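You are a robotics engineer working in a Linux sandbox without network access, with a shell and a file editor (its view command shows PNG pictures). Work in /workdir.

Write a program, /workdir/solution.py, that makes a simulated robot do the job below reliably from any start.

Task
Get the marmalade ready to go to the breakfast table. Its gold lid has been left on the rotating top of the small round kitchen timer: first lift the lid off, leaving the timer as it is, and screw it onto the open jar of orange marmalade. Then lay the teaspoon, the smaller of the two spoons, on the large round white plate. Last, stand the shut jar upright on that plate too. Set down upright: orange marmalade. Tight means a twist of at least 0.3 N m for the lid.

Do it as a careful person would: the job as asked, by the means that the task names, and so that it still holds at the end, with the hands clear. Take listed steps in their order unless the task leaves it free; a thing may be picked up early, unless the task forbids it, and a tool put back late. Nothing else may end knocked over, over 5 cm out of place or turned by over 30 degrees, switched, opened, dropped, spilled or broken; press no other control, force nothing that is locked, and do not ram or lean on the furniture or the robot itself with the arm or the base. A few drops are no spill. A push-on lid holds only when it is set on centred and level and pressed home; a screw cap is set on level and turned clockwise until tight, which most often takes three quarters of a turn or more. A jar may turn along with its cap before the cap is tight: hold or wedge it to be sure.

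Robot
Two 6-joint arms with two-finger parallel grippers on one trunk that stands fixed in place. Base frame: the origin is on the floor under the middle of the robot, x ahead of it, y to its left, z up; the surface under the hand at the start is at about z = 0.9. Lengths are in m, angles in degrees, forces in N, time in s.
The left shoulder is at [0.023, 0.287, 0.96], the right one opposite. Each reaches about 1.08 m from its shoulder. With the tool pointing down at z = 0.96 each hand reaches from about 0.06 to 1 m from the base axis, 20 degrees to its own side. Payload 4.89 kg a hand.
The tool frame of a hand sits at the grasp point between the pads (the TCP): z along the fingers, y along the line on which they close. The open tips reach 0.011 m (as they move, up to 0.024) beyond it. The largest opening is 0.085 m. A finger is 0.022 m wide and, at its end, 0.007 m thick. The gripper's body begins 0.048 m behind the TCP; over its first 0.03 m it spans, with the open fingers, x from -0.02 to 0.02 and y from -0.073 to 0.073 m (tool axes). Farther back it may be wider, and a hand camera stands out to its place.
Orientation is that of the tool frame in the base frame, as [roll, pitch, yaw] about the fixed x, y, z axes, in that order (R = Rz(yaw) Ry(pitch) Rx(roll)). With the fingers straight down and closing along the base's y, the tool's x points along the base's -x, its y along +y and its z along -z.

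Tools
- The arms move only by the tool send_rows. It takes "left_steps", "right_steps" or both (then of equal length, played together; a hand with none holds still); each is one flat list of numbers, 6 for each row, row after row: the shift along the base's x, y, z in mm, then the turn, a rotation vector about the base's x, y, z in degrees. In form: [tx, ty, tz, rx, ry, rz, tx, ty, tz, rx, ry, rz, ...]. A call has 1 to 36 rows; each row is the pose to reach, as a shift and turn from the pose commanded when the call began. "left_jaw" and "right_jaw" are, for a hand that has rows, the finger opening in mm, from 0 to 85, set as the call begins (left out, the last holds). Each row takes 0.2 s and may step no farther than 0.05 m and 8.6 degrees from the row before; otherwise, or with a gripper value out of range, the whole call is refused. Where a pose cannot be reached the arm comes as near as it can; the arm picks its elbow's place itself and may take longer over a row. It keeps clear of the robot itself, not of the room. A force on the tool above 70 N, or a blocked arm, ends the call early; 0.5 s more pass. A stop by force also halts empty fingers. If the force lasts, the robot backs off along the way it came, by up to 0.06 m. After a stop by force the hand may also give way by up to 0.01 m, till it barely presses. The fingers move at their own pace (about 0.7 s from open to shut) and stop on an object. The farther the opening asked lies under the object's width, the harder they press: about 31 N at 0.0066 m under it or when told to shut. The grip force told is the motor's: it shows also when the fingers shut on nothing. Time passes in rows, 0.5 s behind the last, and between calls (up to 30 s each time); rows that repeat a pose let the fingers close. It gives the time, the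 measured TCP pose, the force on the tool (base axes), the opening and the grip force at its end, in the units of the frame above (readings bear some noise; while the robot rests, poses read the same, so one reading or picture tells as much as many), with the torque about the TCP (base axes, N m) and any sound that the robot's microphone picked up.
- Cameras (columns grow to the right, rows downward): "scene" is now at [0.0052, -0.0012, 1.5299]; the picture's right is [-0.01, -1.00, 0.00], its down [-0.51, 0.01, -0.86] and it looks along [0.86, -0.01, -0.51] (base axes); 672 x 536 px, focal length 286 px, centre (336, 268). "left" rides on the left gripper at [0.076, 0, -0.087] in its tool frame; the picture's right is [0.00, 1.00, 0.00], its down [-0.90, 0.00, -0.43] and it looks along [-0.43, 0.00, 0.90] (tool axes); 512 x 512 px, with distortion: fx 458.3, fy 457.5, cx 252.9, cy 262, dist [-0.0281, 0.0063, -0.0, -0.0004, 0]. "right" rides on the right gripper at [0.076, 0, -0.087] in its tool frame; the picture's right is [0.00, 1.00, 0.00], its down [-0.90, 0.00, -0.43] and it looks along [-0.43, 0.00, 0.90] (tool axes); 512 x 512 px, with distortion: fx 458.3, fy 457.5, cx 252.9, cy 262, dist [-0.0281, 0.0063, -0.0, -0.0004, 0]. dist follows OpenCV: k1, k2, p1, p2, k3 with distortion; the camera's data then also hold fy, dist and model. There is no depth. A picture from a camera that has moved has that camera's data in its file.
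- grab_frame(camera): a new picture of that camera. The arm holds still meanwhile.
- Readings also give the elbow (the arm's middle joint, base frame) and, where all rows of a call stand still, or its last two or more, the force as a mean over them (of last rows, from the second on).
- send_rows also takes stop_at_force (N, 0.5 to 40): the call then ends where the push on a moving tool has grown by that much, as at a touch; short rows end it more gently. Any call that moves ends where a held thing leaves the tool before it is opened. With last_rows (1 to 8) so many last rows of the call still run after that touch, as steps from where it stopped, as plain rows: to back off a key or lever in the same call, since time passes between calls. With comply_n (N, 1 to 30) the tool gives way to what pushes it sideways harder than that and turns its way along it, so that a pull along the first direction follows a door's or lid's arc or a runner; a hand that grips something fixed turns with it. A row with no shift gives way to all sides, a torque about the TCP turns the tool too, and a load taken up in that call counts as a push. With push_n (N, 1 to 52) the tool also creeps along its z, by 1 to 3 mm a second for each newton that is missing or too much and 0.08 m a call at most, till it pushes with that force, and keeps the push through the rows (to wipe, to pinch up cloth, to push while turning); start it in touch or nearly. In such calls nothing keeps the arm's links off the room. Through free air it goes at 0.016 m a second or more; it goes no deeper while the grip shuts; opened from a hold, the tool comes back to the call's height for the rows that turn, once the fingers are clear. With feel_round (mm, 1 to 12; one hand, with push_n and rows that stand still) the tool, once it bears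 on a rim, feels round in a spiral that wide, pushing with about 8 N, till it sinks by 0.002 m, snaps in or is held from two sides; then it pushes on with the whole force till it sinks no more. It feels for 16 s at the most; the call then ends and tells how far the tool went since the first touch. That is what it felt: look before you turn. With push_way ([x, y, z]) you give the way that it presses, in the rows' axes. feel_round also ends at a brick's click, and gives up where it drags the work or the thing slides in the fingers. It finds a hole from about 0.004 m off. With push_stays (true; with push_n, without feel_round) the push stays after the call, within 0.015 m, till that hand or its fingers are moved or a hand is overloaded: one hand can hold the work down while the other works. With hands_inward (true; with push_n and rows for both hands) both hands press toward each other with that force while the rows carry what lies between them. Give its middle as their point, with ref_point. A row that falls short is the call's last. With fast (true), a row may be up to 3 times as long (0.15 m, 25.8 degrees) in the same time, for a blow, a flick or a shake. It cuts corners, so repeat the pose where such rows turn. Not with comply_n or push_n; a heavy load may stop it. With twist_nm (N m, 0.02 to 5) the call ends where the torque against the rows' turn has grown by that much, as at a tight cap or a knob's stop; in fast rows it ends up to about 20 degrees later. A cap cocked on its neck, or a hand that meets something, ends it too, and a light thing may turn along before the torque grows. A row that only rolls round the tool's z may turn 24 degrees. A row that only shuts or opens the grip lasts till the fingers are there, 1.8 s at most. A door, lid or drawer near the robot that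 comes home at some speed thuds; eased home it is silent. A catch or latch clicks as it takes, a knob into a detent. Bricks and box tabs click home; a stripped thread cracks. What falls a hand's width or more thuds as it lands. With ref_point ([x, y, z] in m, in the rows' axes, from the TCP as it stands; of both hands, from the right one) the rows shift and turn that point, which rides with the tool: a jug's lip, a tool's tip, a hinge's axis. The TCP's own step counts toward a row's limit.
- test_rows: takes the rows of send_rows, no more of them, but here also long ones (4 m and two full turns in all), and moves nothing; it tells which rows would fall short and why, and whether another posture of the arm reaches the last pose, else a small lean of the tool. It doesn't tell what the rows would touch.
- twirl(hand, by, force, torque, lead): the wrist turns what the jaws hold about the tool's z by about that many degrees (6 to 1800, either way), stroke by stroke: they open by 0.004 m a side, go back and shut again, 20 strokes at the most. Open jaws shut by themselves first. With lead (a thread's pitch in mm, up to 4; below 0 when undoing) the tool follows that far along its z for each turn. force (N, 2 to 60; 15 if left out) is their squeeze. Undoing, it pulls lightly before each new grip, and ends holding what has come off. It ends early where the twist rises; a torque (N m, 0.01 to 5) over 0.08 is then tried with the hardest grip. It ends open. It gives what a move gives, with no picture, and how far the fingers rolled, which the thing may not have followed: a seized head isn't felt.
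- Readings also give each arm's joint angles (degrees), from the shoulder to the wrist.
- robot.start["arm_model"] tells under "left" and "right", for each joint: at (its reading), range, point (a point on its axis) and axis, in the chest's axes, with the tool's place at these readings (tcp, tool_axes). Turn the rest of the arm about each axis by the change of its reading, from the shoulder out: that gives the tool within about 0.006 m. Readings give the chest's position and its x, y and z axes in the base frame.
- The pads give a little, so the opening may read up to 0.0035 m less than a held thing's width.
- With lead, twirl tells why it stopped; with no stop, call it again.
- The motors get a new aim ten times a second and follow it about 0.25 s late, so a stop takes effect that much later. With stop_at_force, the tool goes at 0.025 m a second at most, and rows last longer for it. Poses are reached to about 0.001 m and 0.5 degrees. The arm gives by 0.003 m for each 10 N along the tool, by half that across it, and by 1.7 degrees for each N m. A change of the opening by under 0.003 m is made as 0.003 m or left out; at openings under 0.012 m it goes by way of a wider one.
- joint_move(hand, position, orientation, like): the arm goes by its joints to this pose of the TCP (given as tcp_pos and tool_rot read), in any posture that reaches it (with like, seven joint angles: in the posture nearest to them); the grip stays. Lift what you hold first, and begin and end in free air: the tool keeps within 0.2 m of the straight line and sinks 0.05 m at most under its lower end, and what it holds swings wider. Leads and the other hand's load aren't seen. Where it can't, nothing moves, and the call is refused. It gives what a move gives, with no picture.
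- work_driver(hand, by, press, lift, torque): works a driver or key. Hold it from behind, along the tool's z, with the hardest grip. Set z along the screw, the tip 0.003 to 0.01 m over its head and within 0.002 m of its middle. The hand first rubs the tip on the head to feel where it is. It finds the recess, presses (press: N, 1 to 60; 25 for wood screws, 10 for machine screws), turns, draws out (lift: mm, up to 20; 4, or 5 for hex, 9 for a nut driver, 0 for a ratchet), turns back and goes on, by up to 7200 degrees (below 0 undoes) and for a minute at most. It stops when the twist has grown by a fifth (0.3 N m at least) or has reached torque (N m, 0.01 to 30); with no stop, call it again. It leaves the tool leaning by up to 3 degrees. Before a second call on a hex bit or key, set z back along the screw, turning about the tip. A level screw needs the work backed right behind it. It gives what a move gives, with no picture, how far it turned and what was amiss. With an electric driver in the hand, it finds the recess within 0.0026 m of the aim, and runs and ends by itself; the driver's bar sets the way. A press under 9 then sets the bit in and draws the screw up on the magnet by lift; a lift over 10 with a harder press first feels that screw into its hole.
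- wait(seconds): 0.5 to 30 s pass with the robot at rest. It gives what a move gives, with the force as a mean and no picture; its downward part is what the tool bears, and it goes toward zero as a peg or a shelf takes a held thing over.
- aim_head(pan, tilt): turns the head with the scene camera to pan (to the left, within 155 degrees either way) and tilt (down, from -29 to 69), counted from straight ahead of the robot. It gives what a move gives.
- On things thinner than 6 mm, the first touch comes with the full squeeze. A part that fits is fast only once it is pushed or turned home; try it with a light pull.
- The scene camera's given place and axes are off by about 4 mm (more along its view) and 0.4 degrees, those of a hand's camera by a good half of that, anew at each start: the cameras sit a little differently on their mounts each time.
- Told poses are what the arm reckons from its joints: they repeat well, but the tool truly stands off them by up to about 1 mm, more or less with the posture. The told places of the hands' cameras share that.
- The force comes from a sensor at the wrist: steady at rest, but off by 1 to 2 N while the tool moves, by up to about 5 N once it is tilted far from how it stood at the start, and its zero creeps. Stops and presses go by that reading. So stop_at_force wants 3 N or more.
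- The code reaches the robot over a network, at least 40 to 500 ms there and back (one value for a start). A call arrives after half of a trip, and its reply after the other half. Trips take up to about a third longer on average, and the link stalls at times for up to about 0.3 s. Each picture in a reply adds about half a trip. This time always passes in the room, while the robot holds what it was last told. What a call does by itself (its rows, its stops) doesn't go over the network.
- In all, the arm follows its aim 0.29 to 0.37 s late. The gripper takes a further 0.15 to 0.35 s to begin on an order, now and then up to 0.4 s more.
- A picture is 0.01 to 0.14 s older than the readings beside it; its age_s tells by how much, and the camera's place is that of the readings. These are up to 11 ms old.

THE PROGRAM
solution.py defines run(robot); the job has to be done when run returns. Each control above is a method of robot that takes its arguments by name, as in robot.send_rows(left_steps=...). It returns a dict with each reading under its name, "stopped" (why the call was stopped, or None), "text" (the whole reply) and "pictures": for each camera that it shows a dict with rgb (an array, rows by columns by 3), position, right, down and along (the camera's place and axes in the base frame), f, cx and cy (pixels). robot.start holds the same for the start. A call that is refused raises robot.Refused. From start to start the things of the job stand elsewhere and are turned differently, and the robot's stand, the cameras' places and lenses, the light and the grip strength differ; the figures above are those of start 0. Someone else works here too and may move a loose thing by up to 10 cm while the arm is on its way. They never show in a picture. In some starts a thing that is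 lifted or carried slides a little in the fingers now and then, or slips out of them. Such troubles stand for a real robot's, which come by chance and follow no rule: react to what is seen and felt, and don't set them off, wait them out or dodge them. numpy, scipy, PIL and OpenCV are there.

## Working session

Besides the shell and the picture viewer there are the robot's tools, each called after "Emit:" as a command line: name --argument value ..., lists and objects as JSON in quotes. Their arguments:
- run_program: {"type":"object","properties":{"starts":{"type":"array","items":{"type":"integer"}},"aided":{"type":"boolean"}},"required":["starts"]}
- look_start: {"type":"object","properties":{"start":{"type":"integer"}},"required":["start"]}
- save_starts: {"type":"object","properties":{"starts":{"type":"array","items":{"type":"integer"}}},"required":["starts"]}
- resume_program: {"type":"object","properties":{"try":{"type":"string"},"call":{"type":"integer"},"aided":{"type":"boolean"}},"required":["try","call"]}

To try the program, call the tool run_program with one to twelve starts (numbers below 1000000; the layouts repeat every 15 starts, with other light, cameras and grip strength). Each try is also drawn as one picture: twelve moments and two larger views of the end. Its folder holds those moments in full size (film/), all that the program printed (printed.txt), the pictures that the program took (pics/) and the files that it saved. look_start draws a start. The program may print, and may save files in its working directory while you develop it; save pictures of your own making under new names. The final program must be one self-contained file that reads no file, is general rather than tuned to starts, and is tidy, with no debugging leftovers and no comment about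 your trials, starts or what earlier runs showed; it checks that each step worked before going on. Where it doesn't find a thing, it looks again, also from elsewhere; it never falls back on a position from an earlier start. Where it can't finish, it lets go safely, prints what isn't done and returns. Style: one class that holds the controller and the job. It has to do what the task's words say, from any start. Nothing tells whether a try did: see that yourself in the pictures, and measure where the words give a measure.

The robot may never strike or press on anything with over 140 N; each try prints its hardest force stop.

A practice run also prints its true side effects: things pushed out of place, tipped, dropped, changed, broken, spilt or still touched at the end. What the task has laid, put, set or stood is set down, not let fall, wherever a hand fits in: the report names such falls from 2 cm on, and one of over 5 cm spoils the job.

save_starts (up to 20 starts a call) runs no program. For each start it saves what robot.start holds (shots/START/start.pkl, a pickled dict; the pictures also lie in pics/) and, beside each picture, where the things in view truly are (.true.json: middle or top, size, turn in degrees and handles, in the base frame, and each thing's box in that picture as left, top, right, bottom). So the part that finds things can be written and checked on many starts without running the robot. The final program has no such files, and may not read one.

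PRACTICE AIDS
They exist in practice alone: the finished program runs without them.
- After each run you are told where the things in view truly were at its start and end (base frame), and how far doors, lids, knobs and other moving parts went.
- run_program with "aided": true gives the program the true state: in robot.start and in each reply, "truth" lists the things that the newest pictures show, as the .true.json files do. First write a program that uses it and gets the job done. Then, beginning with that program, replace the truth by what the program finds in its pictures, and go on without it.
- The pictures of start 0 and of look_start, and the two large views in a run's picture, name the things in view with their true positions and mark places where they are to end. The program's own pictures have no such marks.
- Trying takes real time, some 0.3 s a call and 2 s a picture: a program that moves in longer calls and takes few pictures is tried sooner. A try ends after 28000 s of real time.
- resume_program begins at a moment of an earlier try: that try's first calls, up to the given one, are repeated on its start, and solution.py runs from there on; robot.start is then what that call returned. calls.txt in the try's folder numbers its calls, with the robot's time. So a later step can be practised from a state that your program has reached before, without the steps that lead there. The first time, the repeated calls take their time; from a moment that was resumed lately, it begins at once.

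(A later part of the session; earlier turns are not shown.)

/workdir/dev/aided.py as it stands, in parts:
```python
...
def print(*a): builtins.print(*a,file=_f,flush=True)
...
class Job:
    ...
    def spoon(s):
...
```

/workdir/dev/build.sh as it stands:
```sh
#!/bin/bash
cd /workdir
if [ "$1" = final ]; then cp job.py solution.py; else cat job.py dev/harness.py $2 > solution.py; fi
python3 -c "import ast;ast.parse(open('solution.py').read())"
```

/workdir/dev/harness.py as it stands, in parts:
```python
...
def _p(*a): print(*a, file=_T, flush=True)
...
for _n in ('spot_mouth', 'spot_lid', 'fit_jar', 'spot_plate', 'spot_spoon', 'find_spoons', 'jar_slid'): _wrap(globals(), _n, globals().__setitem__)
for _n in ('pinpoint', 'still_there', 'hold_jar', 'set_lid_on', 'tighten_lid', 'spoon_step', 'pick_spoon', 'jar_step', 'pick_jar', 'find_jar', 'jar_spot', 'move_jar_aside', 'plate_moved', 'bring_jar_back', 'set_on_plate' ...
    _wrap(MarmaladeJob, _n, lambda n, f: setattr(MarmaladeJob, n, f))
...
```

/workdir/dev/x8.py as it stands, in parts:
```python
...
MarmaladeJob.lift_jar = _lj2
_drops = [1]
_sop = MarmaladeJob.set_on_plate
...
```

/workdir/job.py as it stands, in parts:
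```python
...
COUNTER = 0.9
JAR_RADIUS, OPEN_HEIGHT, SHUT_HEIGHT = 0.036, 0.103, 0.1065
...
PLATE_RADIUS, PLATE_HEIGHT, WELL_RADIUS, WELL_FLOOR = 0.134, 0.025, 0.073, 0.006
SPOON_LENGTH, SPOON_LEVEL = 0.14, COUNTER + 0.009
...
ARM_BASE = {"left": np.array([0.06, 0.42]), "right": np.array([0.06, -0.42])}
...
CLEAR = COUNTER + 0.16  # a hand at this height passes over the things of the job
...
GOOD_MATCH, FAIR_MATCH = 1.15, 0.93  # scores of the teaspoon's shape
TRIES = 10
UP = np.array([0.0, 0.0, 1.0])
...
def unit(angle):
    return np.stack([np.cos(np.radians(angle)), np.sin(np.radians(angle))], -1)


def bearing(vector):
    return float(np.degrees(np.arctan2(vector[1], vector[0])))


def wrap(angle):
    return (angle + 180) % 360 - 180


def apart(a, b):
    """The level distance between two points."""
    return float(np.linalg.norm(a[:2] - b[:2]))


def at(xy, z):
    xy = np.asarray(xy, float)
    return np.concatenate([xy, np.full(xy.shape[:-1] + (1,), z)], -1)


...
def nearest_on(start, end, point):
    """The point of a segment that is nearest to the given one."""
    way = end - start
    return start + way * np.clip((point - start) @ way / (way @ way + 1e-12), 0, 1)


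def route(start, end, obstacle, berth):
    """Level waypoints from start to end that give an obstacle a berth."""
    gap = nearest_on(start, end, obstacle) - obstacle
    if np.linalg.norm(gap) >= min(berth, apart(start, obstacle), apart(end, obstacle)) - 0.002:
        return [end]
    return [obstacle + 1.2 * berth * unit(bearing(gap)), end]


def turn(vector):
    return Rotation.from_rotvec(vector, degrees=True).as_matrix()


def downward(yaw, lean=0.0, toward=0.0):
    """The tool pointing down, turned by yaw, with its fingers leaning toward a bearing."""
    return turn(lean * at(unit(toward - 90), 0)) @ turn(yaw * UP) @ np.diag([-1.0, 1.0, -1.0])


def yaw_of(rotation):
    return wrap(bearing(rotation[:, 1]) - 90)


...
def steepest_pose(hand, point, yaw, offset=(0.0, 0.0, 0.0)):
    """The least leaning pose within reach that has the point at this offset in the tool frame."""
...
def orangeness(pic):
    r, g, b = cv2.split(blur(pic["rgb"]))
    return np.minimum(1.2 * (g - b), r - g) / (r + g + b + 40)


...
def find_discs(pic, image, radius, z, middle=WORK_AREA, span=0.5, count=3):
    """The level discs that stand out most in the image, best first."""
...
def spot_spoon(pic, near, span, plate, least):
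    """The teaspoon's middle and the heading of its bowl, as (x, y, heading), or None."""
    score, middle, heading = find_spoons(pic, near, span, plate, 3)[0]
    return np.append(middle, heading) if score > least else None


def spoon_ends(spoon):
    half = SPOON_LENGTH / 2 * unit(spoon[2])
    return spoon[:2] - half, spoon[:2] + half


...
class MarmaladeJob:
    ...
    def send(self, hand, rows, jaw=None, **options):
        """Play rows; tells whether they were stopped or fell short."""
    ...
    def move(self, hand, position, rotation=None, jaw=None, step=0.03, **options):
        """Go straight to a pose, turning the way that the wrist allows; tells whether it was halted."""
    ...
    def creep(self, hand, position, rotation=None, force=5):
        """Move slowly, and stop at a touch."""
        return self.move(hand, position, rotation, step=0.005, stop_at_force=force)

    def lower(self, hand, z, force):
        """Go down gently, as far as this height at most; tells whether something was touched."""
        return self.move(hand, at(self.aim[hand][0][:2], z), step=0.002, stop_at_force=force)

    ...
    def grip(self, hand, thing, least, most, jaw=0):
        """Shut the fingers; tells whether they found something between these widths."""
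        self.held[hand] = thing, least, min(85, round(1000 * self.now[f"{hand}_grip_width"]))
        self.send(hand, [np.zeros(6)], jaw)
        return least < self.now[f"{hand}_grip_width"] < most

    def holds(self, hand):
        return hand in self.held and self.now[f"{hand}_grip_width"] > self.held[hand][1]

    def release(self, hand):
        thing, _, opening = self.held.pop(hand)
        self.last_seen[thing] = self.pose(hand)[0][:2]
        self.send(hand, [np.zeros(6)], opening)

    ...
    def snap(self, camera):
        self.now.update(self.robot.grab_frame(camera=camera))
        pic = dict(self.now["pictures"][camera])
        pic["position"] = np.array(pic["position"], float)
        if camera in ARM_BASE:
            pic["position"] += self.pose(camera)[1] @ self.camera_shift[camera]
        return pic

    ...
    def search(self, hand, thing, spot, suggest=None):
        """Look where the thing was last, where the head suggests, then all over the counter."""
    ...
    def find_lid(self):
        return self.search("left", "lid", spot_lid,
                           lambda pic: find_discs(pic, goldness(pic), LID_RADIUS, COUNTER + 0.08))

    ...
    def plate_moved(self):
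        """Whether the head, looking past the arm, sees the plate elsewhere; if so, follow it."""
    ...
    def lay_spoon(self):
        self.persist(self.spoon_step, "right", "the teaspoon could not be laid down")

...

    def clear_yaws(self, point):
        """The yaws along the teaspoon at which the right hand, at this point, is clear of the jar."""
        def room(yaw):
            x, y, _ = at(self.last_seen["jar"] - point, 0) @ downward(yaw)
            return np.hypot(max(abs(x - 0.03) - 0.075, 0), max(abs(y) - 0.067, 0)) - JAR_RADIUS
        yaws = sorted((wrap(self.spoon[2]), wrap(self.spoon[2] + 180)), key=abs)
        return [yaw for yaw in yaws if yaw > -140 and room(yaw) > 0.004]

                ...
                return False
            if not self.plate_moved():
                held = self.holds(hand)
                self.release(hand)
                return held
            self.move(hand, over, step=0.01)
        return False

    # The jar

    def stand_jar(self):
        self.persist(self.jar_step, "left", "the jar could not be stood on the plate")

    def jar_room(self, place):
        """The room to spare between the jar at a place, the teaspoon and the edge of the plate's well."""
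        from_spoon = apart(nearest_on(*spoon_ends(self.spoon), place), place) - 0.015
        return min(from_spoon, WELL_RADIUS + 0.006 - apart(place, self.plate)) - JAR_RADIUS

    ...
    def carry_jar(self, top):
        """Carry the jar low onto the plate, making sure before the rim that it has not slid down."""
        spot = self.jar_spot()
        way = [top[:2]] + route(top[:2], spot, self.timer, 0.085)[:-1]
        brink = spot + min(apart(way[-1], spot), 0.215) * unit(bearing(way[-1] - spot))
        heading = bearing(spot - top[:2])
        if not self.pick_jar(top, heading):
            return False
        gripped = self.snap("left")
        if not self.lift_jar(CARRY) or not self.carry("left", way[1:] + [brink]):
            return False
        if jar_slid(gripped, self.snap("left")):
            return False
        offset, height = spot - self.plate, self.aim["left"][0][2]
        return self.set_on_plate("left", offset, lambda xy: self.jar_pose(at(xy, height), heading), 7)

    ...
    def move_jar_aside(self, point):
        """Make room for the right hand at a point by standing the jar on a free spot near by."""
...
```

```bash
cd /workdir && cp job.py dev/job_v9.py && python3 - <<'E'
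s=open('job.py').read()
a=s.index('    def clear_yaws(self, point):')
b=s.index('    # The jar\n')
new='''    def way_out(self):
        """The shift that takes the teaspoon clear of the plate's rim, if it lies beside or under it."""
        gap = nearest_on(*spoon_ends(self.spoon), self.plate) - self.plate
        outside = apart(self.spoon, self.plate) > PLATE_RADIUS - 0.004
        return outside * max(PLATE_RADIUS + 0.028 - np.linalg.norm(gap), 0) * unit(bearing(gap))

    def spoon_grip(self):
        """A point on the handle and a yaw, or None; another each time that something was in the way.

        The hand has to stay clear of the jar. Close by the plate's rim, only the handle's end may be free.
        """
        def room(point, yaw, centre, back, front, side):
            x, y, _ = at(centre - point, 0) @ downward(yaw)
            return np.hypot(max(back - x, x - front, 0), max(abs(y) - side, 0))

        heading, shift = self.spoon[2], self.way_out()
        points = [self.spoon[:2] + along * unit(heading) for along in (-0.008, 0.01, -0.028)]
        if shift.any():
            free = [p for p in points if room(p, heading, self.plate, -0.011, 0.011, 0.02) > PLATE_RADIUS]
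            points = free or [self.spoon[:2] - 0.064 * unit(heading)] + points[:0:-1]
        yaws = [yaw for yaw in sorted((wrap(heading), wrap(heading + 180)), key=abs) if yaw > -140]
        grips = [(point, yaw) for point, yaw in product(points, yaws)
                 if all(room(p, yaw, self.last_seen["jar"], -0.045, 0.105, 0.067) > JAR_RADIUS + 0.004
                        for p in (point, point + shift))]
        return grips[self.blocked_grips % len(grips)] if grips else None

    def pick_spoon(self):
        """Measure the teaspoon from close above, then pinch its handle just clear of the counter."""
        if self.spoon_grip() is None:
            self.move_jar_aside(self.spoon[:2] + self.way_out())
            return False
        point, yaw = self.spoon_grip()
        hover = steepest_pose("right", at(point, SPOON_LEVEL), yaw, [0, 0, CLEAR - SPOON_LEVEL])
        if self.creep("right", *hover, force=6):
            self.blocked_grips += 1
            return False
        self.spoon = spot_spoon(self.snap("right"), self.spoon[:2], 0.02, self.plate, FAIR_MATCH)
        if self.spoon is None or self.spoon_grip() is None:
            return False
        point, yaw = self.spoon_grip()
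        jaw = 20 if self.way_out().any() else 30
        self.move("right", *steepest_pose("right", at(point, CLEAR), yaw), jaw=jaw)
        if not self.creep("right", at(point, COUNTER + 0.036), force=4):
            self.lower("right", COUNTER + 0.014, 4)
        self.move("right", self.aim["right"][0] + 0.0015 * UP)
        headings = self.spoon[2] + np.arange(-8, 9, 2)
        if match_spoon(self.snap("right"), self.spoon[:2], 0.012, 0.0012, headings, self.plate)[0][0] < 0.2:
            self.blocked_grips += self.pose("right")[0][2] > COUNTER + 0.036
            return False
        if not self.grip("right", "teaspoon", 0.003, 0.013):
            self.blocked_grips += 1
            return False
        return True

    def carry_spoon(self):
        """Carry the teaspoon low, end first over the rim, and lay it along the side of the plate's well."""
        def aligned(heading, yaw):
            return min((wrap(heading), wrap(heading + 180)), key=lambda y: abs(y - yaw) + 360 * (abs(y) > 145))

        def pose_at(yaw):
            return lambda xy: steepest_pose("right", at(xy, COUNTER + 0.066), yaw)

        start, rotation = self.aim["right"]
        off_middle = (start[:2] - self.spoon[:2]) @ unit(yaw_of(rotation))
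        if self.way_out().any():
            start = start + at(self.way_out(), 0.002)
            self.creep("right", start)
        if abs(off_middle) > 0.045:  # held by its very end, it has to be taken anew
            return
        if self.move("right", at(start[:2], COUNTER + 0.066), step=0.015):
            return
        side = bearing(ARM_BASE["right"] - self.plate) + 20
        spot = self.plate + 0.046 * unit(side)
        detour, brink = way_to(start[:2], spot, self.last_seen["jar"], 0.12, 0.14)
        crossing = aligned(bearing(brink - self.plate), yaw_of(rotation))
        last = aligned(side + 90, crossing)
        if self.carry("right", detour) and self.carry("right", [brink, spot], pose_at(crossing)):
            self.set_on_plate("right", spot + off_middle * unit(last) - self.plate, pose_at(last), 3)

    def carry(self, hand, way, pose_over=None):
        """Carry the load level through waypoints; tells whether it got there."""
        for point in way:
            pose = pose_over(point) if pose_over else [at(point, self.aim[hand][0][2])]
            if not self.holds(hand) or self.creep(hand, *pose, force=6):
                return False
        return self.holds(hand)

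    def set_on_plate(self, hand, offset, pose_over, force):
        """Set the load down on the plate, following the plate if it is moved; tells whether it did."""
        for _ in range(TRIES):
            if not self.carry(hand, [self.plate + offset], pose_over):
                return False
            if self.plate_moved():
                continue
            over = self.aim[hand][0]
            if not self.holds(hand) or not self.lower(hand, over[2] - 0.045, force):
                return False
            if not self.plate_moved():
                held = self.holds(hand)
                self.release(hand)
                return held
            self.move(hand, over, step=0.01)
        return False

'''
s=s[:a]+new+s[b:]
s=s.replace('''def turn(vector):''','''def way_to(start, end, obstacle, berth, short):
    """The waypoints of the detour round an obstacle, if any, and the point this far short of the end."""
    detour = route(start, end, obstacle, berth)[:-1]
    last = detour[-1] if detour else start
    return detour, end + min(apart(last, end), short) * unit(bearing(last - end))


def turn(vector):''')
s=s.replace('''        way = [top[:2]] + route(top[:2], spot, self.timer, 0.085)[:-1]
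        brink = spot + min(apart(way[-1], spot), 0.215) * unit(bearing(way[-1] - spot))
''','''        detour, brink = way_to(top[:2], spot, self.timer, 0.085, 0.215)
''')
s=s.replace('''self.carry("left", way[1:] + [brink])''','''self.carry("left", detour + [brink])''')
open('job.py','w').write(s)
E
sed -i "s/, 'slide_spoon_out')/)/" dev/harness.py
cat > dev/x11.py <<'E'
_drops = [2]
_car = MarmaladeJob.carry
def _car2(self, hand, way, pose_over=None):
    if hand == 'right' and len(way) == 2 and _drops[0] > 0 and apart(way[0], self.plate) > 0.165:
        _drops[0] -= 1
        if not _car(self, hand, way[:1], pose_over): return False
        r = np.random.default_rng().uniform(0.10, 0.18)
        t = np.linspace(0, 1, 400); pts = way[0] + t[:, None] * (way[1] - way[0])
        k = np.argmin(abs(np.linalg.norm(pts - self.plate, axis=1) - r))
        if self.creep(hand, *pose_over(pts[k]), force=6): return False
        self.send(hand, [np.zeros(6)] * 3, 13)
        self.send(hand, [np.zeros(6)], 0)
        _p('DROP', round(r, 3))
        return False
    return _car(self, hand, way, pose_over)
MarmaladeJob.carry = _car2
def _main(robot):
    j = MarmaladeJob(robot); j.now.update(robot.aim_head(pan=0, tilt=42))
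    j.timer = j.find_lid()[:2]
    j.search("left", "jar", spot_mouth, lambda pic: find_discs(pic, orangeness(pic), JAR_RADIUS, COUNTER + 0.06))
    def aside(point): raise RuntimeError('ASIDE wanted')
    j.move_jar_aside = aside
    try: j.lay_spoon(); print('laid')
    except RuntimeError as e: print(e)
_ms = match_spoon
def match_spoon(*a):
    v = _ms(*a)
    if sys._getframe(1).f_code.co_name == 'pick_spoon': _p('CLOSE', round(v[0][0], 2))
    return v
E
cat > dev/sp.sh <<'E'
#!/bin/bash
for d in "$@"; do echo "== $d"; grep -v "plate_moved -> False\|spot_plate\|truth0\|spot_spoon\|spoon_step -> False\|spot_mouth\|spot_lid\|right_jaw': [23]0" $d/trace.txt | sed 's/^[0-9. -]* #/#/; s/stopped in row [0-9]* ([a-z]* hand)://; s/stop_at_force/saf/; s/ F \[.*Mz [-0-9.]*//; s/find_spoons -> ((\([^)]*\)).*/FS \1/; s/^ *//; s/truth teaspoon/T/' | cut -c1-130; done
E
chmod +x dev/sp.sh; awk 'length>110{print FILENAME": "FNR}' job.py; dev/build.sh dev dev/x11.py
```

```text
job.py: 846
```

Emit:
run_program --starts '[191,193,194,196,197,198]' --aided true

```text
start 191: the program ran to its end; ended at 297 s after 124 calls; force stops 0; side effects: none; picture: runs/039_start191/film.png
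truly, at the start (base frame, m): orange marmalade jar middle [0.577, 0.009, 0.951], turned -8.0 degrees; teaspoon middle [0.556, -0.243, 0.907], turned 75.0 degrees; dinner plate middle [0.8, 0.01, 0.912], turned -90.0 degrees; kitchen timer middle [0.493, 0.21, 0.917], turned -141.0 degrees; lid middle [0.493, 0.21, 0.964], turned -141.0 degrees; dial middle [0.493, 0.21, 0.948], turned to 0.0 degrees (shut 0.0, open 355.0); mug middle [0.79, -0.32, 0.947], turned -125.0 degrees; tumbler middle [0.65, -0.52, 0.946], turned -90.0 degrees; cereal bowl middle [0.865, 0.265, 0.934], turned -90.0 degrees; spoon middle [0.805, 0.385, 0.909], turned -16.0 degrees; cutlery drawer middle [0.659, 0.2, 0.754], slid to 0.0 (shut 0.0, open 0.4)
truly, at the end (base frame, m): orange marmalade jar middle [0.577, 0.009, 0.951], turned -8.0 degrees; teaspoon middle [0.775, -0.027, 0.913], turned 149.0 degrees; dinner plate middle [0.8, 0.01, 0.912], turned -90.0 degrees; kitchen timer middle [0.493, 0.21, 0.917], turned -141.0 degrees; lid middle [0.493, 0.21, 0.964], turned -141.0 degrees; dial middle [0.493, 0.21, 0.948], turned to 0.0 degrees (shut 0.0, open 355.0); mug middle [0.79, -0.32, 0.947], turned -125.0 degrees; kettle lid middle [1.051, -0.223, 1.115], turned to -0.0 degrees (shut 0.0, open 82.0); kettle switch middle [0.953, -0.275, 0.938], turned to 0.0 degrees (shut 0.0, open 14.0); cereal bowl middle [0.865, 0.265, 0.934], turned -90.0 degrees; kettle middle [1.05, -0.251, 1.014], turned -90.0 degrees; teapot lid middle [1.081, 0.146, 1.029], turned -78.0 degrees
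truly, parts that move: dial turns from 0 (shut) to 355 (open) degrees: 0 at the start, 0 to 0 on the way, 0 at the end; cutlery drawer slides from 0 (shut) to 400 (open) mm: 0 at the start, 0 to 0 on the way, 0 at the end; kettle lid turns from 0 (shut) to 82 (open) degrees: -0 at the start, -0 to -0 on the way, -0 at the end; kettle switch turns from 0 (shut) to 14 (open) degrees: 0 at the start, 0 to 0 on the way, 0 at the end; food cupboard door turns from 0 (shut) to 100 (open) degrees: 0 at the start, 0 to 0 on the way, 0 at the end
laid

start 193: the program ran to its end; ended at 207 s after 90 calls; force stops 0; side effects: none; picture: runs/039_start193/film.png
truly, at the start (base frame, m): orange marmalade jar middle [0.51, 0.019, 0.951], turned 31.0 degrees; teaspoon middle [0.598, -0.178, 0.907], turned -168.0 degrees; dinner plate middle [0.8, 0.01, 0.912], turned -90.0 degrees; kitchen timer middle [0.65, 0.244, 0.917], turned -118.0 degrees; lid middle [0.65, 0.244, 0.964], turned -118.0 degrees; dial middle [0.65, 0.244, 0.948], turned to 0.0 degrees (shut 0.0, open 355.0); mug middle [0.79, -0.32, 0.947], turned -125.0 degrees; tumbler middle [0.65, -0.52, 0.946], turned -90.0 degrees; kettle switch middle [0.953, -0.276, 0.938], turned to 0.0 degrees (shut 0.0, open 14.0)
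truly, at the end (base frame, m): orange marmalade jar middle [0.51, 0.019, 0.951], turned 31.0 degrees; teaspoon middle [0.772, -0.022, 0.913], turned 143.0 degrees; dinner plate middle [0.8, 0.01, 0.912], turned -90.0 degrees; kitchen timer middle [0.65, 0.244, 0.917], turned -118.0 degrees; mug middle [0.79, -0.32, 0.947], turned -125.0 degrees; kettle lid middle [1.05, -0.224, 1.115], turned to -0.0 degrees (shut 0.0, open 82.0); lid middle [0.65, 0.244, 0.964], turned -118.0 degrees; dial middle [0.65, 0.244, 0.948], turned to 0.0 degrees (shut 0.0, open 355.0); kettle switch middle [0.953, -0.276, 0.938], turned to 0.0 degrees (shut 0.0, open 14.0); kettle middle [1.05, -0.252, 1.014], turned -90.0 degrees; cereal bowl middle [0.865, 0.265, 0.934], turned -90.0 degrees; teapot lid middle [1.081, 0.146, 1.029], turned -78.0 degrees
truly, parts that move: dial turns from 0 (shut) to 355 (open) degrees: 0 at the start, 0 to 0 on the way, 0 at the end; kettle switch turns from 0 (shut) to 14 (open) degrees: 0 at the start, 0 to 0 on the way, 0 at the end; cutlery drawer slides from 0 (shut) to 400 (open) mm: 0 at the start, 0 to 0 on the way, 0 at the end; kettle lid turns from 0 (shut) to 82 (open) degrees: -0 at the start, -0 to -0 on the way, -0 at the end; utensil drawer slides from 0 (shut) to 400 (open) mm: 0 at the start, 0 to 0 on the way, 0 at the end
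laid

start 194: the program ran to its end; ended at 212 s after 86 calls; force stops 0; side effects: none; picture: runs/039_start194/film.png
truly, at the start (base frame, m): orange marmalade jar middle [0.573, 0.029, 0.951], turned 114.0 degrees; teaspoon middle [0.612, -0.234, 0.907], turned -72.0 degrees; dinner plate middle [0.876, 0.026, 0.912], turned 180.0 degrees; kitchen timer middle [0.792, 0.261, 0.917], turned -169.0 degrees; lid middle [0.792, 0.261, 0.964], turned -170.0 degrees; mug middle [0.84, -0.32, 0.947], turned -125.0 degrees; dial middle [0.792, 0.261, 0.948], turned to 0.0 degrees (shut 0.0, open 355.0)
truly, at the end (base frame, m): orange marmalade jar middle [0.573, 0.029, 0.951], turned 114.0 degrees; teaspoon middle [0.847, -0.005, 0.913], turned 139.0 degrees; dinner plate middle [0.876, 0.026, 0.912], turned 180.0 degrees; kitchen timer middle [0.792, 0.261, 0.917], turned -169.0 degrees; mug middle [0.84, -0.32, 0.947], turned -125.0 degrees; kettle lid middle [1.101, -0.223, 1.115], turned to -0.0 degrees (shut 0.0, open 82.0); lid middle [0.792, 0.261, 0.964], turned -170.0 degrees; dial middle [0.792, 0.261, 0.948], turned to 0.0 degrees (shut 0.0, open 355.0); kettle switch middle [1.003, -0.275, 0.938], turned to 0.0 degrees (shut 0.0, open 14.0); kettle middle [1.1, -0.251, 1.014], turned -90.0 degrees; cereal bowl middle [0.915, 0.265, 0.934], turned -90.0 degrees; teapot lid middle [1.131, 0.146, 1.029], turned -78.0 degrees; kettle base middle [1.1, -0.22, 0.911], turned -90.0 degrees
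truly, parts that move: dial turns from 0 (shut) to 355 (open) degrees: 0 at the start, 0 to 0 on the way, 0 at the end; cutlery drawer slides from 0 (shut) to 400 (open) mm: 0 at the start, 0 to 0 on the way, 0 at the end; kettle lid turns from 0 (shut) to 82 (open) degrees: -0 at the start, -0 to -0 on the way, -0 at the end; kettle switch turns from 0 (shut) to 14 (open) degrees: 0 at the start, 0 to 0 on the way, 0 at the end; food cupboard door turns from 0 (shut) to 100 (open) degrees: 0 at the start, 0 to 0 on the way, 0 at the end
laid

start 196: the program ran to its end; ended at 173 s after 66 calls; force stops 0; side effects: none; picture: runs/039_start196/film.png
truly, at the start (base frame, m): orange marmalade jar middle [0.596, 0.056, 0.951], turned -51.0 degrees; teaspoon middle [0.609, -0.226, 0.907], turned -115.0 degrees; dinner plate middle [0.807, 0.04, 0.912], turned 90.0 degrees; kitchen timer middle [0.659, 0.302, 0.917], turned -100.0 degrees; lid middle [0.659, 0.302, 0.964], turned -100.0 degrees; dial middle [0.659, 0.302, 0.948], turned to 0.0 degrees (shut 0.0, open 355.0); mug middle [0.79, -0.27, 0.947], turned -125.0 degrees; cereal bowl middle [0.865, 0.315, 0.934], turned -90.0 degrees; tumbler middle [0.65, -0.47, 0.946], turned -90.0 degrees; spoon middle [0.805, 0.435, 0.909], turned -16.0 degrees; cutlery drawer middle [0.659, 0.25, 0.754], slid to 0.0 (shut 0.0, open 0.4)
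truly, at the end (base frame, m): orange marmalade jar middle [0.596, 0.056, 0.951], turned -51.0 degrees; teaspoon middle [0.782, 0.003, 0.913], turned -40.0 degrees; dinner plate middle [0.807, 0.04, 0.912], turned 90.0 degrees; kitchen timer middle [0.659, 0.302, 0.917], turned -100.0 degrees; mug middle [0.79, -0.27, 0.947], turned -125.0 degrees; lid middle [0.659, 0.302, 0.964], turned -100.0 degrees; dial middle [0.659, 0.302, 0.948], turned to 0.0 degrees (shut 0.0, open 355.0); kettle lid middle [1.051, -0.174, 1.115], turned to -0.0 degrees (shut 0.0, open 82.0); kettle switch middle [0.953, -0.226, 0.938], turned to 0.0 degrees (shut 0.0, open 14.0); kettle middle [1.05, -0.202, 1.014], turned -90.0 degrees; cereal bowl middle [0.865, 0.315, 0.934], turned -90.0 degrees
truly, parts that move: dial turns from 0 (shut) to 355 (open) degrees: 0 at the start, 0 to 0 on the way, 0 at the end; cutlery drawer slides from 0 (shut) to 400 (open) mm: 0 at the start, 0 to 0 on the way, 0 at the end; kettle lid turns from 0 (shut) to 82 (open) degrees: -0 at the start, -0 to -0 on the way, -0 at the end; kettle switch turns from 0 (shut) to 14 (open) degrees: 0 at the start, 0 to 0 on the way, 0 at the end; food cupboard door turns from 0 (shut) to 100 (open) degrees: 0 at the start, 0 to 0 on the way, 0 at the end
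laid

start 197: the program ran to its end; ended at 229 s after 93 calls; force stops 0; side effects: none; picture: runs/039_start197/film.png
truly, at the start (base frame, m): orange marmalade jar middle [0.576, -0.028, 0.951], turned -76.0 degrees; teaspoon middle [0.632, -0.275, 0.907], turned -179.0 degrees; dinner plate middle [0.85, 0.01, 0.912], turned -90.0 degrees; kitchen timer middle [0.709, 0.227, 0.917], turned 62.0 degrees; lid middle [0.709, 0.227, 0.964], turned 62.0 degrees; dial middle [0.709, 0.227, 0.948], turned to 0.0 degrees (shut 0.0, open 355.0); cutlery drawer middle [0.709, 0.2, 0.754], slid to 0.0 (shut 0.0, open 0.4)
truly, at the end (base frame, m): orange marmalade jar middle [0.576, -0.028, 0.951], turned -76.0 degrees; teaspoon middle [0.821, -0.025, 0.913], turned -44.0 degrees; dinner plate middle [0.85, 0.01, 0.912], turned -90.0 degrees; kitchen timer middle [0.709, 0.227, 0.917], turned 62.0 degrees; mug middle [0.84, -0.32, 0.947], turned -125.0 degrees; lid middle [0.709, 0.227, 0.964], turned 62.0 degrees; dial middle [0.709, 0.227, 0.948], turned to 0.0 degrees (shut 0.0, open 355.0); kettle lid middle [1.1, -0.224, 1.115], turned to -0.0 degrees (shut 0.0, open 82.0); kettle switch middle [1.003, -0.276, 0.938], turned to 0.0 degrees (shut 0.0, open 14.0); kettle middle [1.1, -0.252, 1.014], turned -90.0 degrees; cereal bowl middle [0.915, 0.265, 0.934], turned -90.0 degrees
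truly, parts that move: dial turns from 0 (shut) to 355 (open) degrees: 0 at the start, 0 to 0 on the way, 0 at the end; cutlery drawer slides from 0 (shut) to 400 (open) mm: 0 at the start, 0 to 0 on the way, 0 at the end; kettle lid turns from 0 (shut) to 82 (open) degrees: -0 at the start, -0 to -0 on the way, -0 at the end; kettle switch turns from 0 (shut) to 14 (open) degrees: 0 at the start, 0 to 0 on the way, 0 at the end; food cupboard door turns from 0 (shut) to 100 (open) degrees: 0 at the start, 0 to 0 on the way, 0 at the end
laid

start 198: the program ran to its end; ended at 233 s after 100 calls; force stops 0; side effects: none; picture: runs/039_start198/film.png
truly, at the start (base frame, m): orange marmalade jar middle [0.555, -0.029, 0.951], turned 153.0 degrees; teaspoon middle [0.597, -0.22, 0.907], turned 46.0 degrees; dinner plate middle [0.8, 0.01, 0.912], turned -90.0 degrees; kitchen timer middle [0.54, 0.231, 0.917], turned -23.0 degrees; lid middle [0.54, 0.231, 0.964], turned -23.0 degrees; dial middle [0.54, 0.231, 0.948], turned to 0.0 degrees (shut 0.0, open 355.0)
truly, at the end (base frame, m): orange marmalade jar middle [0.555, -0.029, 0.951], turned 153.0 degrees; teaspoon middle [0.777, -0.023, 0.913], turned 145.0 degrees; dinner plate middle [0.8, 0.01, 0.912], turned -90.0 degrees; kitchen timer middle [0.54, 0.231, 0.917], turned -23.0 degrees; lid middle [0.54, 0.231, 0.964], turned -23.0 degrees; dial middle [0.54, 0.231, 0.948], turned to 0.0 degrees (shut 0.0, open 355.0); mug middle [0.79, -0.32, 0.947], turned -125.0 degrees; kettle lid middle [1.051, -0.223, 1.115], turned to -0.0 degrees (shut 0.0, open 82.0); kettle switch middle [0.953, -0.275, 0.938], turned to 0.0 degrees (shut 0.0, open 14.0); cereal bowl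 middle [0.865, 0.265, 0.934], turned -90.0 degrees; kettle middle [1.05, -0.251, 1.014], turned -90.0 degrees; teapot lid middle [1.081, 0.146, 1.029], turned -78.0 degrees
truly, parts that move: dial turns from 0 (shut) to 355 (open) degrees: 0 at the start, 0 to 0 on the way, 0 at the end; kettle lid turns from 0 (shut) to 82 (open) degrees: -0 at the start, -0 to -0 on the way, -0 at the end; kettle switch turns from 0 (shut) to 14 (open) degrees: 0 at the start, 0 to 0 on the way, 0 at the end; food cupboard door turns from 0 (shut) to 100 (open) degrees: 0 at the start, 0 to 0 on the way, 0 at the end; cutlery drawer slides from 0 (shut) to 400 (open) mm: 0 at the start, 0 to 0 on the way, 0 at the end
laid
```

```bash
cd /workdir && dev/sp.sh runs/039_start191 runs/039_start198 | grep -v "spoon_step\|jar_spot" | cut -c1-110; grep -h -B3 DROP runs/039_*/trace.txt | grep "truth\|DROP" | cut -c1-80
```

```text
== runs/039_start191
#17 pic7 FS 1.6132,[0.5692, -0.2376],76.0000
#19 pic8 FS 1.6550,[0.5531, -0.2464],76.0000
#21 pic9 FS 1.6595,[0.5581, -0.2465],75.0000
#24 t66.8 right {'saf': 4} tcp [0.5559, -0.2539, 0.9236] w 0.0296 STOP  TOUCH 
CLOSE 0.63
T [0.559, -0.244, 0.907] yaw 76.0 tilt 8
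#27 t70.5 right {'right_jaw': 0} tcp [0.5559, -0.2538, 0.9245] w 0.0072  
#27 pic10 pick_spoon -> True
T [0.559, -0.244, 0.948] yaw 76.0 tilt 6
T [0.679, -0.124, 0.948] yaw 48.0 tilt 5
T [0.691, -0.111, 0.948] yaw 48.0 tilt 5
T [0.69, -0.109, 0.921] yaw 40.0 tilt 17
#32 t85.6 right {'right_jaw': 0} tcp [0.6839, -0.1181, 0.9662] w 0.0  
DROP 0.168
#42 pic14 FS 1.2153,[0.6963, -0.1077],38.0000
#44 pic15 FS 1.1822,[0.7049, -0.1045],44.0000
#47 t124.5 right {'saf': 4} tcp [0.6991, -0.1104, 0.9243] w 0.0196 STOP  TOUCH 
CLOSE 0.5
T [0.696, -0.114, 0.922] yaw 47.0 tilt 22
#50 t128.2 right {'right_jaw': 0} tcp [0.6993, -0.1106, 0.9253] w 0.006  
#50 pic16 pick_spoon -> True
T [0.646, -0.185, 0.924] yaw 47.0 tilt 22
T [0.646, -0.185, 0.963] yaw 47.0 tilt 22
T [0.679, -0.144, 0.962] yaw 54.0 tilt 23
T [0.726, -0.084, 0.962] yaw 54.0 tilt 23
T [0.731, -0.076, 0.923] yaw 53.0 tilt 13
#56 t145.9 right {'right_jaw': 0} tcp [0.7288, -0.0799, 0.966] w 0.0  
DROP 0.11
#66 pic20 FS 1.3962,[0.7303, -0.0809],54.0000
#68 pic21 FS 1.5574,[0.7335, -0.0766],52.0000
#70 t180.7 right {'saf': 4} tcp [0.7287, -0.0825, 0.9481] w 0.03 STOP  TOUCH 
CLOSE 1.25
T [0.733, -0.077, 0.923] yaw 57.0 tilt 11
#73 t184.3 right {'right_jaw': 0} tcp [0.7286, -0.0823, 0.9513] w 0.0  
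#73 pic22 pick_spoon -> False
T [0.737, -0.081, 0.923] yaw 62.0 tilt 12
#83 pic26 FS 1.3595,[0.7389, -0.0852],61.0000
#85 pic27 FS 1.4810,[0.7329, -0.0796],62.0000
#87 t220.7 right {'saf': 4} tcp [0.7295, -0.0869, 0.9487] w 0.0304 STOP  TOUCH 
CLOSE 0.54
T [0.735, -0.08, 0.923] yaw 62.0 tilt 11
#90 t224.3 right {'right_jaw': 0} tcp [0.7295, -0.087, 0.9514] w 0.0  
#90 pic28 pick_spoon -> False
T [0.743, -0.085, 0.923] yaw 70.0 tilt 22
#100 pic32 FS 1.5612,[0.747, -0.0843],74.0000
#102 pic33 FS 1.5254,[0.7471, -0.0837],67.0000
#104 t260.4 right {'saf': 4} tcp [0.751, -0.0746, 0.9453] w 0.0304 STOP  TOUCH 
CLOSE 0.84
T [0.746, -0.086, 0.923] yaw 69.0 tilt 21
#107 t264.2 right {'right_jaw': 0} tcp [0.7508, -0.0745, 0.9464] w 0.006  
#107 pic34 pick_spoon -> True
T [0.746, -0.086, 0.943] yaw 69.0 tilt 21
T [0.744, -0.085, 0.942] yaw 62.0 tilt 21
T [0.761, -0.04, 0.943] yaw 62.0 tilt 21
T [0.769, -0.032, 0.943] yaw 142.0 tilt 21
T [0.769, -0.032, 0.925] yaw 142.0 tilt 21
#113 t277.4 right {'saf': 3} tcp [0.7605, -0.0233, 0.9481] w 0.006 STOP  TOUCH 
T [0.775, -0.027, 0.913] yaw 149.0 tilt 18
#115 pic36 set_on_plate -> True
#124 pic40 FS 1.7868,[0.7715, -0.0283],149.0000
== runs/039_start198
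#17 pic7 FS 1.5589,[0.5888, -0.2071],47.0000
#19 pic8 FS 1.6395,[0.5968, -0.2227],46.0000
#21 pic9 FS 1.6792,[0.5968, -0.221],47.0000
#24 t67.0 right {'saf': 4} tcp [0.5914, -0.2269, 0.9238] w 0.0304 STOP  TOUCH 
CLOSE 0.78
#27 t70.5 right {'right_jaw': 0} tcp [0.5915, -0.227, 0.9253] w 0.0072  
#27 pic10 pick_spoon -> True
T [0.597, -0.22, 0.948] yaw 47.0 tilt 0
T [0.683, -0.124, 0.948] yaw 48.0 tilt 0
T [0.723, -0.079, 0.948] yaw 48.0 tilt 0
T [0.724, -0.079, 0.923] yaw 48.0 tilt 12
#32 t85.5 right {'right_jaw': 0} tcp [0.7175, -0.0862, 0.9656] w 0.0  
DROP 0.126
#42 pic14 FS 1.3186,[0.7254, -0.0826],49.0000
#44 pic15 FS 1.4355,[0.7237, -0.0796],48.0000
#46 t120.5 right {'saf': 4} tcp [0.718, -0.085, 0.9487] w 0.03 STOP  TOUCH 
CLOSE 1.3
T [0.723, -0.077, 0.923] yaw 56.0 tilt 11
#49 t124.2 right {'right_jaw': 0} tcp [0.7182, -0.0852, 0.9516] w 0.0  
#49 pic16 pick_spoon -> False
T [0.734, -0.087, 0.924] yaw 57.0 tilt 11
#59 pic20 FS 1.2782,[0.7369, -0.0912],59.0000
#61 pic21 FS 1.4816,[0.7311, -0.0923],57.0000
#63 t159.1 right {'saf': 4} tcp [0.727, -0.0997, 0.9487] w 0.03 STOP  TOUCH 
CLOSE 0.65
#66 t162.8 right {'right_jaw': 0} tcp [0.7266, -0.0999, 0.9516] w 0.0  
#66 pic22 pick_spoon -> False
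T [0.743, -0.091, 0.923] yaw 66.0 tilt 11
#76 pic26 FS 1.3348,[0.7466, -0.0958],68.0000
#78 pic27 FS 1.6497,[0.7435, -0.0897],65.0000
#80 t197.8 right {'saf': 4} tcp [0.7479, -0.0805, 0.9463] w 0.0296 STOP  TOUCH 
CLOSE 0.99
#83 t201.2 right {'right_jaw': 0} tcp [0.7479, -0.0804, 0.9475] w 0.006  
#83 pic28 pick_spoon -> True
T [0.742, -0.091, 0.942] yaw 65.0 tilt 11
T [0.765, -0.037, 0.941] yaw 59.0 tilt 11
T [0.771, -0.028, 0.941] yaw 139.0 tilt 11
T [0.771, -0.028, 0.923] yaw 139.0 tilt 11
#89 t214.4 right {'saf': 3} tcp [0.7627, -0.0203, 0.9471] w 0.006 STOP  TOUCH 
T [0.777, -0.023, 0.913] yaw 145.0 tilt 18
#91 pic30 set_on_plate -> True
#100 pic34 FS 1.6422,[0.7781, -0.0224],144.0000
      truth teaspoon [0.691, -0.111, 0.948] yaw 48.0 tilt 5
      truth teaspoon [0.69, -0.109, 0.921] yaw 40.0 tilt 17
DROP 0.168
      truth teaspoon [0.726, -0.084, 0.962] yaw 54.0 tilt 23
      truth teaspoon [0.731, -0.076, 0.923] yaw 53.0 tilt 13
DROP 0.11
      truth teaspoon [0.679, -0.111, 0.949] yaw -138.0 tilt 9
      truth teaspoon [0.685, -0.106, 0.921] yaw -138.0 tilt 15
DROP 0.164
      truth teaspoon [0.714, -0.087, 0.962] yaw -133.0 tilt 15
      truth teaspoon [0.72, -0.078, 0.927] yaw -134.0 tilt 22
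DROP 0.127
      truth teaspoon [0.775, -0.072, 0.949] yaw -139.0 tilt 12
      truth teaspoon [0.781, -0.065, 0.924] yaw -140.0 tilt 19
DROP 0.137
      truth teaspoon [0.736, -0.057, 0.947] yaw -128.0 tilt 2
      truth teaspoon [0.737, -0.055, 0.927] yaw -130.0 tilt 22
DROP 0.113
      truth teaspoon [0.739, -0.141, 0.948] yaw -128.0 tilt 2
      truth teaspoon [0.744, -0.136, 0.92] yaw -127.0 tilt 14
DROP 0.179
      truth teaspoon [0.749, -0.131, 0.96] yaw -127.0 tilt 15
      truth teaspoon [0.763, -0.118, 0.922] yaw -119.0 tilt 22
DROP 0.155
      truth teaspoon [0.723, -0.079, 0.948] yaw 48.0 tilt 0
      truth teaspoon [0.724, -0.079, 0.923] yaw 48.0 tilt 12
DROP 0.126
```

```bash
cd /workdir && python3 - <<'E'
s=open('job.py').read()
s=s.replace('''            self.lower("right", COUNTER + 0.014, 4)
        self.move("right", self.aim["right"][0] + 0.0015 * UP)
''','''            self.lower("right", COUNTER + 0.014, 4)
            self.move("right", self.aim["right"][0] + 0.0015 * UP)
''')
s=s.replace('''            return min((wrap(heading), wrap(heading + 180)), key=lambda y: abs(y - yaw) + 360 * (abs(y) > 145))
''','''            return min(wrap(heading + np.array([0, 180])), key=lambda y: abs(y - yaw) + 360 * (abs(y) > 145))
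''')
open('job.py','w').write(s)
x=open('dev/x11.py').read()
x=x.replace('_drops = [2]','_drops = [1]').replace('uniform(0.10, 0.18)','uniform(0.142, 0.162)').replace("if self.creep(hand, *pose_over(pts[k]), force=6): return False","yaw = wrap(bearing(pts[k] - self.plate) - 90 + 180); yaw = yaw if abs(yaw) < 90 else wrap(yaw + 180)\n        if self.creep(hand, *steepest_pose(hand, at(pts[k], COUNTER + 0.056), yaw + np.random.default_rng().uniform(-12, 12)), force=6): return False")
open('dev/x12.py','w').write(x)
E
awk 'length>110{print FILENAME": "FNR}' job.py; dev/build.sh dev dev/x12.py
```

```text
(no output)
```

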